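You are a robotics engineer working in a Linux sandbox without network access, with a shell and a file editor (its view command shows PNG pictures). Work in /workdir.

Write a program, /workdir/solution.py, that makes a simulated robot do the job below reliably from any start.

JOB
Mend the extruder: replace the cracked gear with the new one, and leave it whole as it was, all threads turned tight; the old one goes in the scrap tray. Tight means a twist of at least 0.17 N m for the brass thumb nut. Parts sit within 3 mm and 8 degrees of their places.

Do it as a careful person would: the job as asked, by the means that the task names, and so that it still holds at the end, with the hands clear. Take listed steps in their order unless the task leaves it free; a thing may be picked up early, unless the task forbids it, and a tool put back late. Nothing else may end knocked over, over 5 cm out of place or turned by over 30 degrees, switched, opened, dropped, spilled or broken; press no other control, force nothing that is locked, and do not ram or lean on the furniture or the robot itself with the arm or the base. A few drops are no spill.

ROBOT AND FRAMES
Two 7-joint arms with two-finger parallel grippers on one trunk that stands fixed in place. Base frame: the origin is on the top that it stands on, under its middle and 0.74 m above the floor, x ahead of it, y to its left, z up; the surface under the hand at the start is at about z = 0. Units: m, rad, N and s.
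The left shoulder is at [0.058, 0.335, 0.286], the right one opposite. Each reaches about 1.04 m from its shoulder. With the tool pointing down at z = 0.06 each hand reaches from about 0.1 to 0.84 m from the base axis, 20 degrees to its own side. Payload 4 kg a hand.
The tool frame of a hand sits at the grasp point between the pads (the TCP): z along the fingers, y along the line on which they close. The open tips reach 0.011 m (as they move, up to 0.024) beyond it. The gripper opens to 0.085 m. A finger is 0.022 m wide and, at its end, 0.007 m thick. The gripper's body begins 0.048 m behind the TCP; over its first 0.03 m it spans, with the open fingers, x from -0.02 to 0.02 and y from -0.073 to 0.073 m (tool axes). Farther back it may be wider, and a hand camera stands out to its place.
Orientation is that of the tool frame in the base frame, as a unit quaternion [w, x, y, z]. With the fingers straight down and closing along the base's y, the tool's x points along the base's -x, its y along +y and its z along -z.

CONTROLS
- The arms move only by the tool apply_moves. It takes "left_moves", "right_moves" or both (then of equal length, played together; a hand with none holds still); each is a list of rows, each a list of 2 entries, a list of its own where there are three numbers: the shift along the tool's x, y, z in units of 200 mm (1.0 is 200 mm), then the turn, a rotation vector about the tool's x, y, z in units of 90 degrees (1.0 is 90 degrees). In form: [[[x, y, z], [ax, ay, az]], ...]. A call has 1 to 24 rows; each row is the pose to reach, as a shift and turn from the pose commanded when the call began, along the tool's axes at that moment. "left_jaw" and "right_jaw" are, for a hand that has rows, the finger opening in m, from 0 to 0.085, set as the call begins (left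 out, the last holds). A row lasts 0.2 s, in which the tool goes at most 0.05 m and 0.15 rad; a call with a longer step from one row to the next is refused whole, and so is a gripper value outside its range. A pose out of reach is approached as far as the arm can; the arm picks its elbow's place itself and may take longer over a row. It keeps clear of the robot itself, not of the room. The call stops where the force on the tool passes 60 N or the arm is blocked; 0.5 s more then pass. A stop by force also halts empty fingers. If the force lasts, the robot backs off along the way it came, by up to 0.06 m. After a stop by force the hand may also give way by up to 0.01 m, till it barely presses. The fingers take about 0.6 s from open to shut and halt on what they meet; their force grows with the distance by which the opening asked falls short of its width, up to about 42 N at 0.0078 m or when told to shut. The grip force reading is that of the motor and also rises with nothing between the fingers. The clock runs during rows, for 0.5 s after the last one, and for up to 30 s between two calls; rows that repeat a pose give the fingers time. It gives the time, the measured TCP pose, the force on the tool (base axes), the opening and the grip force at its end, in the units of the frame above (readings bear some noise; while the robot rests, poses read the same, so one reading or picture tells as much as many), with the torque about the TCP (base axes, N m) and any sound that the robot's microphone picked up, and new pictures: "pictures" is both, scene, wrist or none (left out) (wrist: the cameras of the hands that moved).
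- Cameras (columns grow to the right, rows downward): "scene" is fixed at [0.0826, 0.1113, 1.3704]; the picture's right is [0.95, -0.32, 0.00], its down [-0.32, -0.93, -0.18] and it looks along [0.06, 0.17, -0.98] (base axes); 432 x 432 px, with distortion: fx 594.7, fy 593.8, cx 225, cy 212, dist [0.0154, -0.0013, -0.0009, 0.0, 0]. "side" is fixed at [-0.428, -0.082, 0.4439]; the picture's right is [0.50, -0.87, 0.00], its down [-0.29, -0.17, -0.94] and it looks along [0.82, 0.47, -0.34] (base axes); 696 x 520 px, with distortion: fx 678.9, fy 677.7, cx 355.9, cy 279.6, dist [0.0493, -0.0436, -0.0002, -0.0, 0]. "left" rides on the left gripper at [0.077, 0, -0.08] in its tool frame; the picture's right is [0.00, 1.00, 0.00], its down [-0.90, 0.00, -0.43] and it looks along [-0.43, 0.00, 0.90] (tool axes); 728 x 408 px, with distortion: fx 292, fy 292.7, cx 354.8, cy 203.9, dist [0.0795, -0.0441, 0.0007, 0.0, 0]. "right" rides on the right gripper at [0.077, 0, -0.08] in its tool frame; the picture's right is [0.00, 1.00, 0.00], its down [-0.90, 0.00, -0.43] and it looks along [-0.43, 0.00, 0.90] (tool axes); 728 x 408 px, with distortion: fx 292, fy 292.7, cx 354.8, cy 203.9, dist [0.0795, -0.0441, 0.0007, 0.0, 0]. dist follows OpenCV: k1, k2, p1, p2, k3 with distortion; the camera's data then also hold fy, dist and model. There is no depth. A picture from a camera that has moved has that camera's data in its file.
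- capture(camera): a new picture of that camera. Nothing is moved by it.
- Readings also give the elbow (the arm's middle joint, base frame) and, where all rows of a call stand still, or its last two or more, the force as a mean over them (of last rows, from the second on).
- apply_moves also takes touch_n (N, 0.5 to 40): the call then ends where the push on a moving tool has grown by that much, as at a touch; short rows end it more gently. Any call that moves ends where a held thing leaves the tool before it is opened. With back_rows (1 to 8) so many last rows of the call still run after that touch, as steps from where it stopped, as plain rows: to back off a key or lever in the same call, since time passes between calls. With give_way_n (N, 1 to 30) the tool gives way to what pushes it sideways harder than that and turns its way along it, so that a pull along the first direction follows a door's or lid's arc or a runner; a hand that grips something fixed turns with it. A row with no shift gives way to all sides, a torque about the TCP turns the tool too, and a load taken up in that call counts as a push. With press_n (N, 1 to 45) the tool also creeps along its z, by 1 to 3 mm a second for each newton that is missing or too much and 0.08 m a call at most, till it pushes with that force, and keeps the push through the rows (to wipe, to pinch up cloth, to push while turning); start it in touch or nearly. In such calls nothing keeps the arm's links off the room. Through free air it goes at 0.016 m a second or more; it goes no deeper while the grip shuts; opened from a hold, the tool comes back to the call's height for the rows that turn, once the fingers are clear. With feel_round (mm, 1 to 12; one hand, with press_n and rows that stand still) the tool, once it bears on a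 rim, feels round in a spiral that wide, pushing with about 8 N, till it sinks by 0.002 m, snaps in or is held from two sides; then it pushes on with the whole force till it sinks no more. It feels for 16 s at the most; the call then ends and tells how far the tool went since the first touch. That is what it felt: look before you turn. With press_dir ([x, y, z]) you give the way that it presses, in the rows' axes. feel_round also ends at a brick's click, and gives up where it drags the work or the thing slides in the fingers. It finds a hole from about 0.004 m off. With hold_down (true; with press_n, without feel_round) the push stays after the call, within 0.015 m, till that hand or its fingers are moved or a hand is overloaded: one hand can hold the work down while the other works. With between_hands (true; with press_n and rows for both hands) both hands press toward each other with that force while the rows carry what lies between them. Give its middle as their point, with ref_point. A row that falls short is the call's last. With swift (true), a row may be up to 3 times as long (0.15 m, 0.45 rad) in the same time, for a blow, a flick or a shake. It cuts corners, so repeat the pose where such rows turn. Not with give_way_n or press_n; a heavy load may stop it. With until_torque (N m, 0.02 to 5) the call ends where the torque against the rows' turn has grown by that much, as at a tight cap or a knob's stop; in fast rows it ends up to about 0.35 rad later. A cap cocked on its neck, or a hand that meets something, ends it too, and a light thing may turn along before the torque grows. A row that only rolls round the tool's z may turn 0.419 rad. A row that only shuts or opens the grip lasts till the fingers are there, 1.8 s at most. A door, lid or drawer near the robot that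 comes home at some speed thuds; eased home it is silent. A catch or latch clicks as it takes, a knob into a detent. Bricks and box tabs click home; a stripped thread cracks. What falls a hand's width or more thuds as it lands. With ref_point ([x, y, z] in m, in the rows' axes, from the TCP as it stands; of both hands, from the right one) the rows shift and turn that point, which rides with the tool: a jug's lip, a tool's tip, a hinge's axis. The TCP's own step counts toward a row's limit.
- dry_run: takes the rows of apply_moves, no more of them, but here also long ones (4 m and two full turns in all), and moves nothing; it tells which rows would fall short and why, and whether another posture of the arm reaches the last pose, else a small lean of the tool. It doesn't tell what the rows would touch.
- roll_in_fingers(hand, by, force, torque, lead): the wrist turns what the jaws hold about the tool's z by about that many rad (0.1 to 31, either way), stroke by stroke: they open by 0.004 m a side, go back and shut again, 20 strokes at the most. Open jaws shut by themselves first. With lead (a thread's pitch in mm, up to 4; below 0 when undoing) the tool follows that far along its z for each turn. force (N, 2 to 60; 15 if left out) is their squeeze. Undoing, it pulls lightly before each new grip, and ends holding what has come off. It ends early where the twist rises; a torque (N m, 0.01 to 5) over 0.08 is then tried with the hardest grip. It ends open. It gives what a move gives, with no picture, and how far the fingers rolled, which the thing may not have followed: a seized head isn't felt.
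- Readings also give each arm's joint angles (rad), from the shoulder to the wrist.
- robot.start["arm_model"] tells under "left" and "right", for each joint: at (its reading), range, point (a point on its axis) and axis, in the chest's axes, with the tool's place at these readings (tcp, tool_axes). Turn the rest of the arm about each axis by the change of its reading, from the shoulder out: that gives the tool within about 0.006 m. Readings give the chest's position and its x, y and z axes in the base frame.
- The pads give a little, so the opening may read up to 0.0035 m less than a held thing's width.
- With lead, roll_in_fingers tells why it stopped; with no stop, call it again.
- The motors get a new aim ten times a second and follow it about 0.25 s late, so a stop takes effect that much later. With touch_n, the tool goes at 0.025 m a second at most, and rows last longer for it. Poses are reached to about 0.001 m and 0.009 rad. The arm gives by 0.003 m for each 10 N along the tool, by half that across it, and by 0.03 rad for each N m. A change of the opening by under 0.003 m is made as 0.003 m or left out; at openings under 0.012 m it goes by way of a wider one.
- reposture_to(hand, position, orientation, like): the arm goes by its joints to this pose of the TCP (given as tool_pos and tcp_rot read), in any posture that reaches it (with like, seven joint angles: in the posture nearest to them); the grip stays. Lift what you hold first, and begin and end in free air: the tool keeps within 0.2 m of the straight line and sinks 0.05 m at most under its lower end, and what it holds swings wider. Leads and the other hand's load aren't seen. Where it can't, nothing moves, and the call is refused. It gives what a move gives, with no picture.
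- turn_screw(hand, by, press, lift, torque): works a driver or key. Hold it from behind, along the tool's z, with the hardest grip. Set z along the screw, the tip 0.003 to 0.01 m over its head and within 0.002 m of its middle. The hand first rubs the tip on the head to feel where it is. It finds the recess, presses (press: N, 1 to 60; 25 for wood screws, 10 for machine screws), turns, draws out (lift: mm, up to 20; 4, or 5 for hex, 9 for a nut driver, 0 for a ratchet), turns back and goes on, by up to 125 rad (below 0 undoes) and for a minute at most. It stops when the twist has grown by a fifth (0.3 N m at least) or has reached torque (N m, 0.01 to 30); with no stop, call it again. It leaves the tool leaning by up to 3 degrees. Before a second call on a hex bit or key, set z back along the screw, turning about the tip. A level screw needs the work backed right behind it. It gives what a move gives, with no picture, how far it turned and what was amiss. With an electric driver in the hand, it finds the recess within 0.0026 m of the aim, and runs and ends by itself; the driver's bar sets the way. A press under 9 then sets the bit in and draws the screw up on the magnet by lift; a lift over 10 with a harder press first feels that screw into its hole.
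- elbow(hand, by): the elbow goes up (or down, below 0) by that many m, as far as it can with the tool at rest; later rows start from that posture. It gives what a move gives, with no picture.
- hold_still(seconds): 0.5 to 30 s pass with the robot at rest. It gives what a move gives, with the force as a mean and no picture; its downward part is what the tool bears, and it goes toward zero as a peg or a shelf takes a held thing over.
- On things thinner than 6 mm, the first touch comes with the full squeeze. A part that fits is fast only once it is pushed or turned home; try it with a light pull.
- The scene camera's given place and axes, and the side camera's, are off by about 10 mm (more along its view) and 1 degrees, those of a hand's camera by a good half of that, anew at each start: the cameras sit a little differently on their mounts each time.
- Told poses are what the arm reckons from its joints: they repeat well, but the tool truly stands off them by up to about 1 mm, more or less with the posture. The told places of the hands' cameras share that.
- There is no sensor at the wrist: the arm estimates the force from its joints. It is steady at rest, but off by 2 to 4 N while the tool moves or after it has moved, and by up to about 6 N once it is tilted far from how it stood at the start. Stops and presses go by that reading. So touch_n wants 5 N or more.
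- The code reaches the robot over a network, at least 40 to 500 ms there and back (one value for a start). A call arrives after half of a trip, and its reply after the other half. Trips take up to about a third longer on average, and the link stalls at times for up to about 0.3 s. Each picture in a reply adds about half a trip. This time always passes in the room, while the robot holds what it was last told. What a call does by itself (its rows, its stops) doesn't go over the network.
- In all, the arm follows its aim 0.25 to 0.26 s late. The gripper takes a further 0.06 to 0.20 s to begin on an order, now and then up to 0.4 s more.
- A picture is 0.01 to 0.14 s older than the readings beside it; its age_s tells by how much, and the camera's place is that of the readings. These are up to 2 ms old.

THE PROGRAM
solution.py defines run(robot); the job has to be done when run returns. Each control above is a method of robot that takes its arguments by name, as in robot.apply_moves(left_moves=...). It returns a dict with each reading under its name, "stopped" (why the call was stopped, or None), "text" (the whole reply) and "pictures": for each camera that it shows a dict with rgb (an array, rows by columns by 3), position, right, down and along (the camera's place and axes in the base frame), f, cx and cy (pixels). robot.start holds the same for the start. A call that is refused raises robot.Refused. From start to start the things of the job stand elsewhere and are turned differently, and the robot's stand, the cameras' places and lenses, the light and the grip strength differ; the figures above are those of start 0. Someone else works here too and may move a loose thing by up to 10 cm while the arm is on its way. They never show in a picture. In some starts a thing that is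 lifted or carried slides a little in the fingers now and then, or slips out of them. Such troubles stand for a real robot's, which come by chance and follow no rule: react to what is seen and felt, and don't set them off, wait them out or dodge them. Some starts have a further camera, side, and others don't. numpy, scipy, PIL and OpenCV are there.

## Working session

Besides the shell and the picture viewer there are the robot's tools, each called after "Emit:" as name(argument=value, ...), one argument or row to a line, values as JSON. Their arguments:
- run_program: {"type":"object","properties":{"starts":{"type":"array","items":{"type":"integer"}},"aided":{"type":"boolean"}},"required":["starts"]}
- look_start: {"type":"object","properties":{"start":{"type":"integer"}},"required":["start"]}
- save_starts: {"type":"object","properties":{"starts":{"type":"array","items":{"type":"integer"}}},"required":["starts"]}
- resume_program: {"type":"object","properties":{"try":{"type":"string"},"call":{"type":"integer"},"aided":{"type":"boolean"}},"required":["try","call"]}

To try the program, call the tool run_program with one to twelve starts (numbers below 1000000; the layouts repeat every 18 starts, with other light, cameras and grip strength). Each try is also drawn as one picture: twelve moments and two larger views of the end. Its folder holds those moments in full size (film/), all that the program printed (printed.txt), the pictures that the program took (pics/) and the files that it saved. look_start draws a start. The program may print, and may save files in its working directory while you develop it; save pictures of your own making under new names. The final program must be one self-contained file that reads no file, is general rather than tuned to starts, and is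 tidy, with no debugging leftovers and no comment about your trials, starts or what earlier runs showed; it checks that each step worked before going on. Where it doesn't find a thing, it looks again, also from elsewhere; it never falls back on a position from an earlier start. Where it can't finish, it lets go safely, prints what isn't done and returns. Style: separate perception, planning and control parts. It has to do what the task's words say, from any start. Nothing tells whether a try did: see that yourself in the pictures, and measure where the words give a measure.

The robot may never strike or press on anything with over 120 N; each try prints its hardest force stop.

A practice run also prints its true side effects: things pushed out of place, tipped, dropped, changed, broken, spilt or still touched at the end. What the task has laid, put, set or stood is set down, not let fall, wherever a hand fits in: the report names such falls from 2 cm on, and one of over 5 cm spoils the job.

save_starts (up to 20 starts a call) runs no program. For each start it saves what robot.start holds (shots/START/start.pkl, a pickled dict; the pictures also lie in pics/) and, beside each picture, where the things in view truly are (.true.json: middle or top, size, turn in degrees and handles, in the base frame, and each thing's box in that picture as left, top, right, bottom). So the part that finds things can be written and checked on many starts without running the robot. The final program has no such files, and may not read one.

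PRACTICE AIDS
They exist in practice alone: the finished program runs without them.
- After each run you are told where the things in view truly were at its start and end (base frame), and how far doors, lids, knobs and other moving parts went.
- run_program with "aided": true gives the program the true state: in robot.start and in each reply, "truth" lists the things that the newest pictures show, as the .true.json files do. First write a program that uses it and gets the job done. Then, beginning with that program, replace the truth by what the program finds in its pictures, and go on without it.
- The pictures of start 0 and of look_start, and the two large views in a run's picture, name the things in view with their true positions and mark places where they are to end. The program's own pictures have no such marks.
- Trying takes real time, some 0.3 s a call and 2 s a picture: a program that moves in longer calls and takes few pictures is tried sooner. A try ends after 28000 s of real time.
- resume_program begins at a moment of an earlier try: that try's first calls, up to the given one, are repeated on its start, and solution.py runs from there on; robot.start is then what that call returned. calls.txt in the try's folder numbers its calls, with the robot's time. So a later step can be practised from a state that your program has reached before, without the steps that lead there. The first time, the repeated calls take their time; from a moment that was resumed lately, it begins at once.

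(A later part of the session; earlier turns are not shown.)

View /tmp/sA.png

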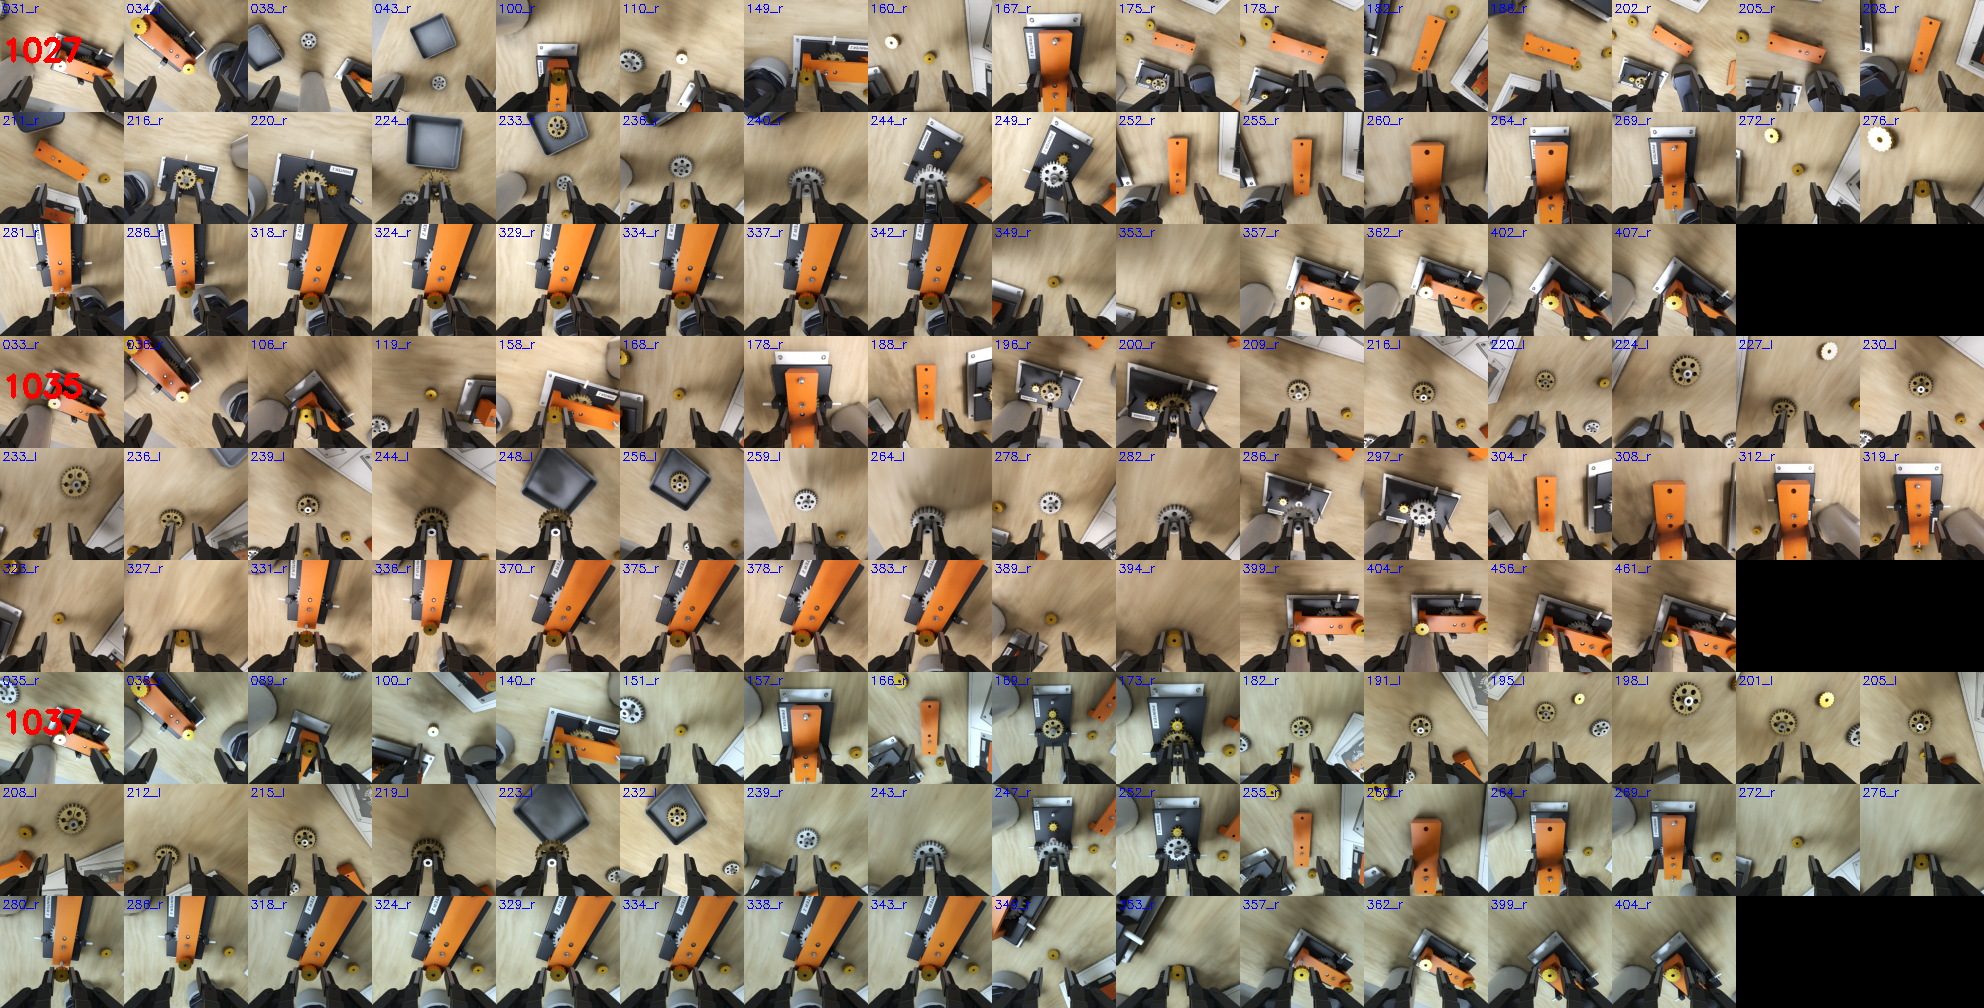

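View /tmp/sB.png

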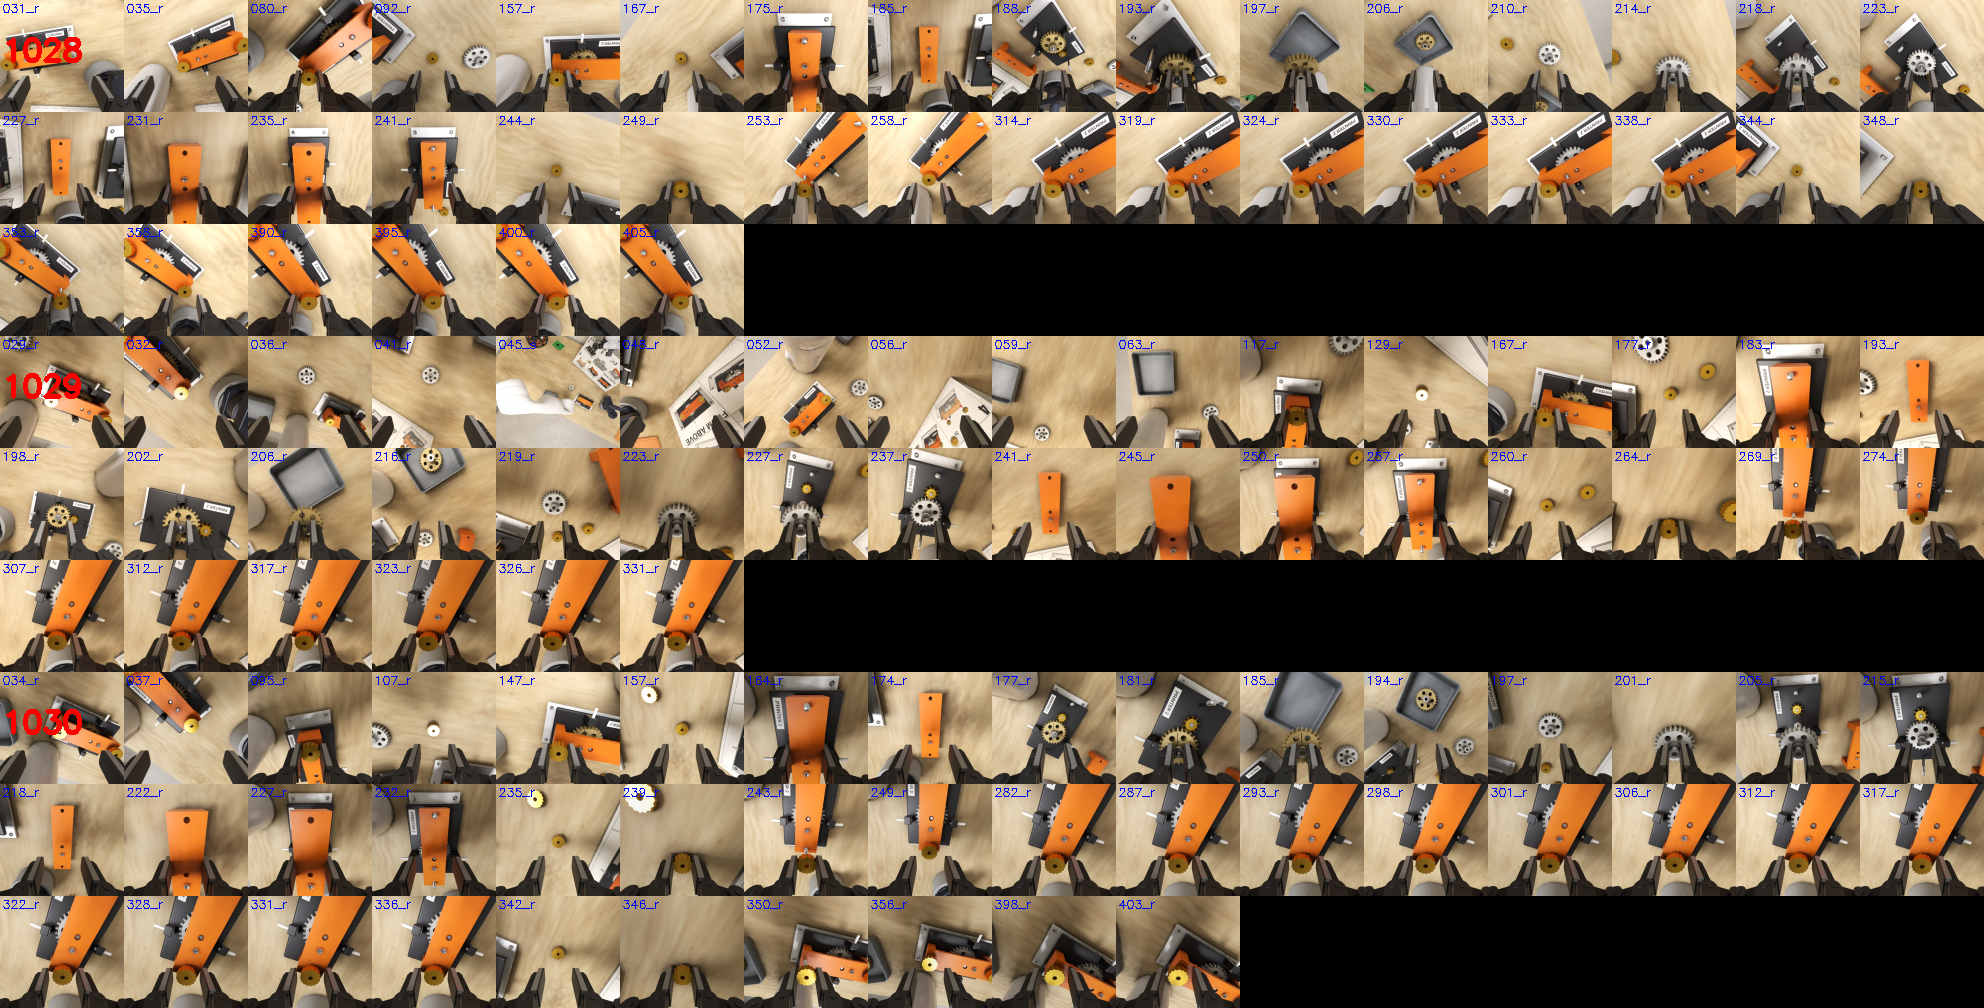

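View /tmp/sC.png

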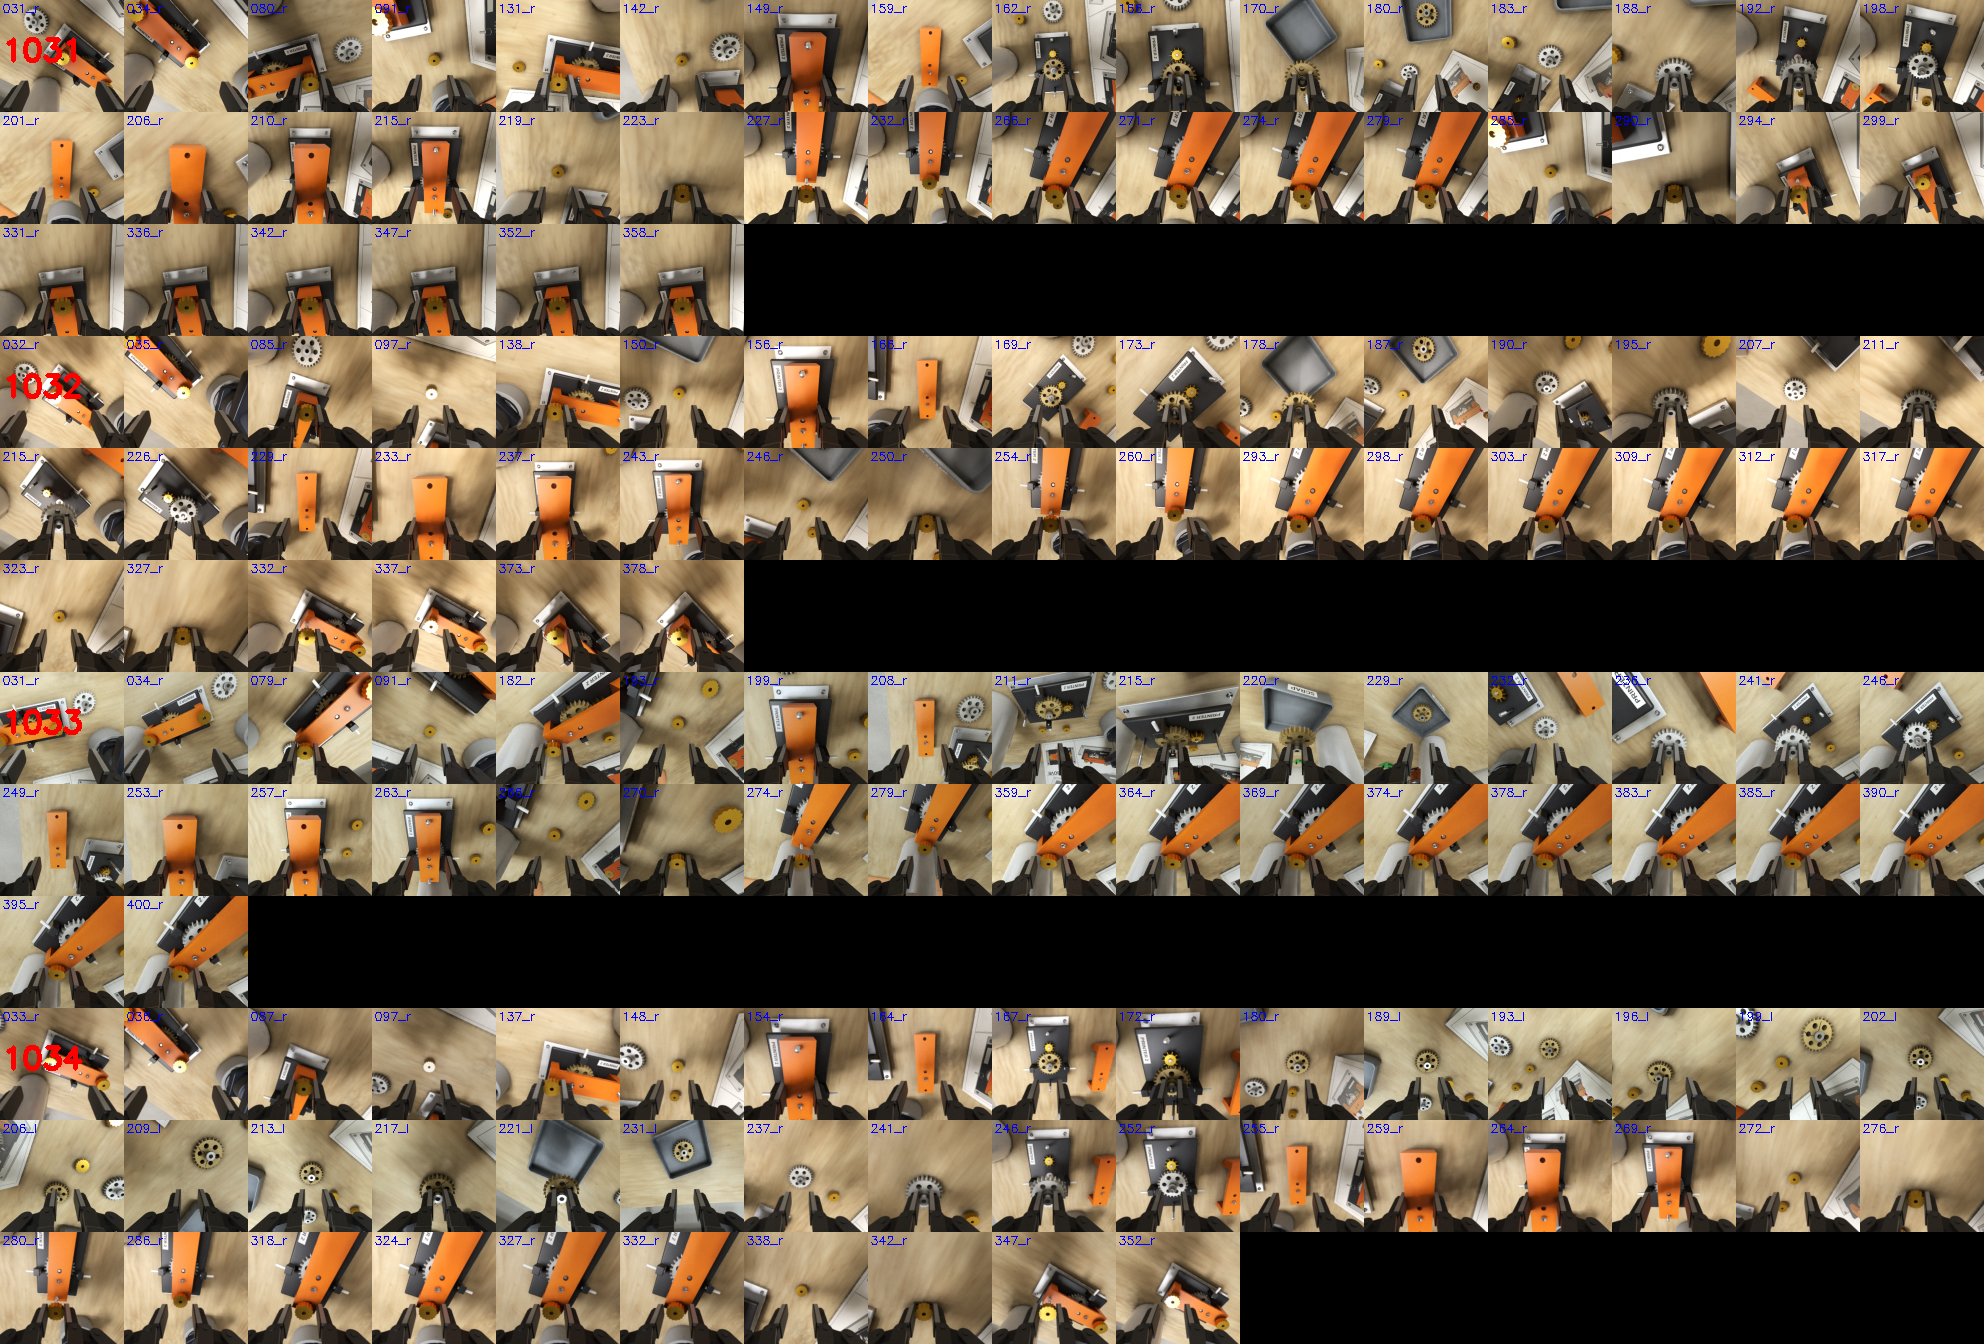

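```bash
cd /workdir && grep -n -i "calibrat" solution.py | head -20; grep -n -A22 "def calibrate" src/p6_bench.py src/p7_job.py | cut -d- -f3- | head -60; cmp solution.py runs/055_start1026/solution.py && echo "solution.py is the tested file"; grep -n -i "pickle\|truth\|np.load\|imread\|imwrite\|[^_.a-z]open(" solution.py
```

```text
352:        self.calibrated = False
602:    if view.camera.calibrated:
754:class Calibration:
797:        self.camera.calibrated = sum(agreeing) >= max(3, len(self.views) - 2)
798:        if not self.camera.calibrated:
800:        return self.camera.calibrated
1749:        """The arm that can best hover over a point, with a bonus for a calibrated camera."""
1752:            return (costs[0] if len(costs) else BARRED) - arm.camera.calibrated * bonus
1757:        """An arm with a calibrated camera that can hover over a point."""
1760:            if not arm.camera.calibrated and thing.part in (NEW_GEAR, BRIDGE) and thing.frame.origin[2] < 0.01:
1765:                        self.calibrate_on(arm, thing, view, found)
1864:    def calibrate_on(self, arm, thing, view, sighting):
1868:        calibration = Calibration(arm.camera, thing.part)
1869:        calibration.add(view, sighting)
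1870:        thing.frame = calibration.frame
1873:            calibration.add(view, self.spot(view, thing, (0.035,)))
1874:            thing.frame = calibration.frame
1875:        if not calibration.finish():
1877:        thing.frame = calibration.frame
1878:        return calibration.views
src/p6_bench.py:183:    def calibrate_on(self, arm, thing, view, sighting):
        """Views a thing from several more sides, to learn where it is and how the hand's camera sits.

        Returns the views if that has worked."""
        calibration = Calibration(arm.camera, thing.part)
        calibration.add(view, sighting)
        thing.frame = calibration.frame
        plan = ((0, 0.13, 0), (0.05, 0.06, 0), (-0.05, 0.06, 0), (0, 0.08, 0.5), (-0.05, 0.06, 1), (0.05, 0.06, 1))
        for view in self.circle(arm, [(thing.frame.outward([x, 0, thing.part.size[2]]), *rest) for x, *rest in plan]):
            calibration.add(view, self.spot(view, thing, (0.035,)))
            thing.frame = calibration.frame
        if not calibration.finish():
            return []
        thing.frame = calibration.frame
        return calibration.views

    # ---- moving ----

    def ready(self, arm):
        """Gets the other arm out of this one's way, if it can, and returns the planner, up to date."""
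        for other in self.arms.values():
            if other is not arm:
                with suppress(Blocked):
solution.py is the tested file
```

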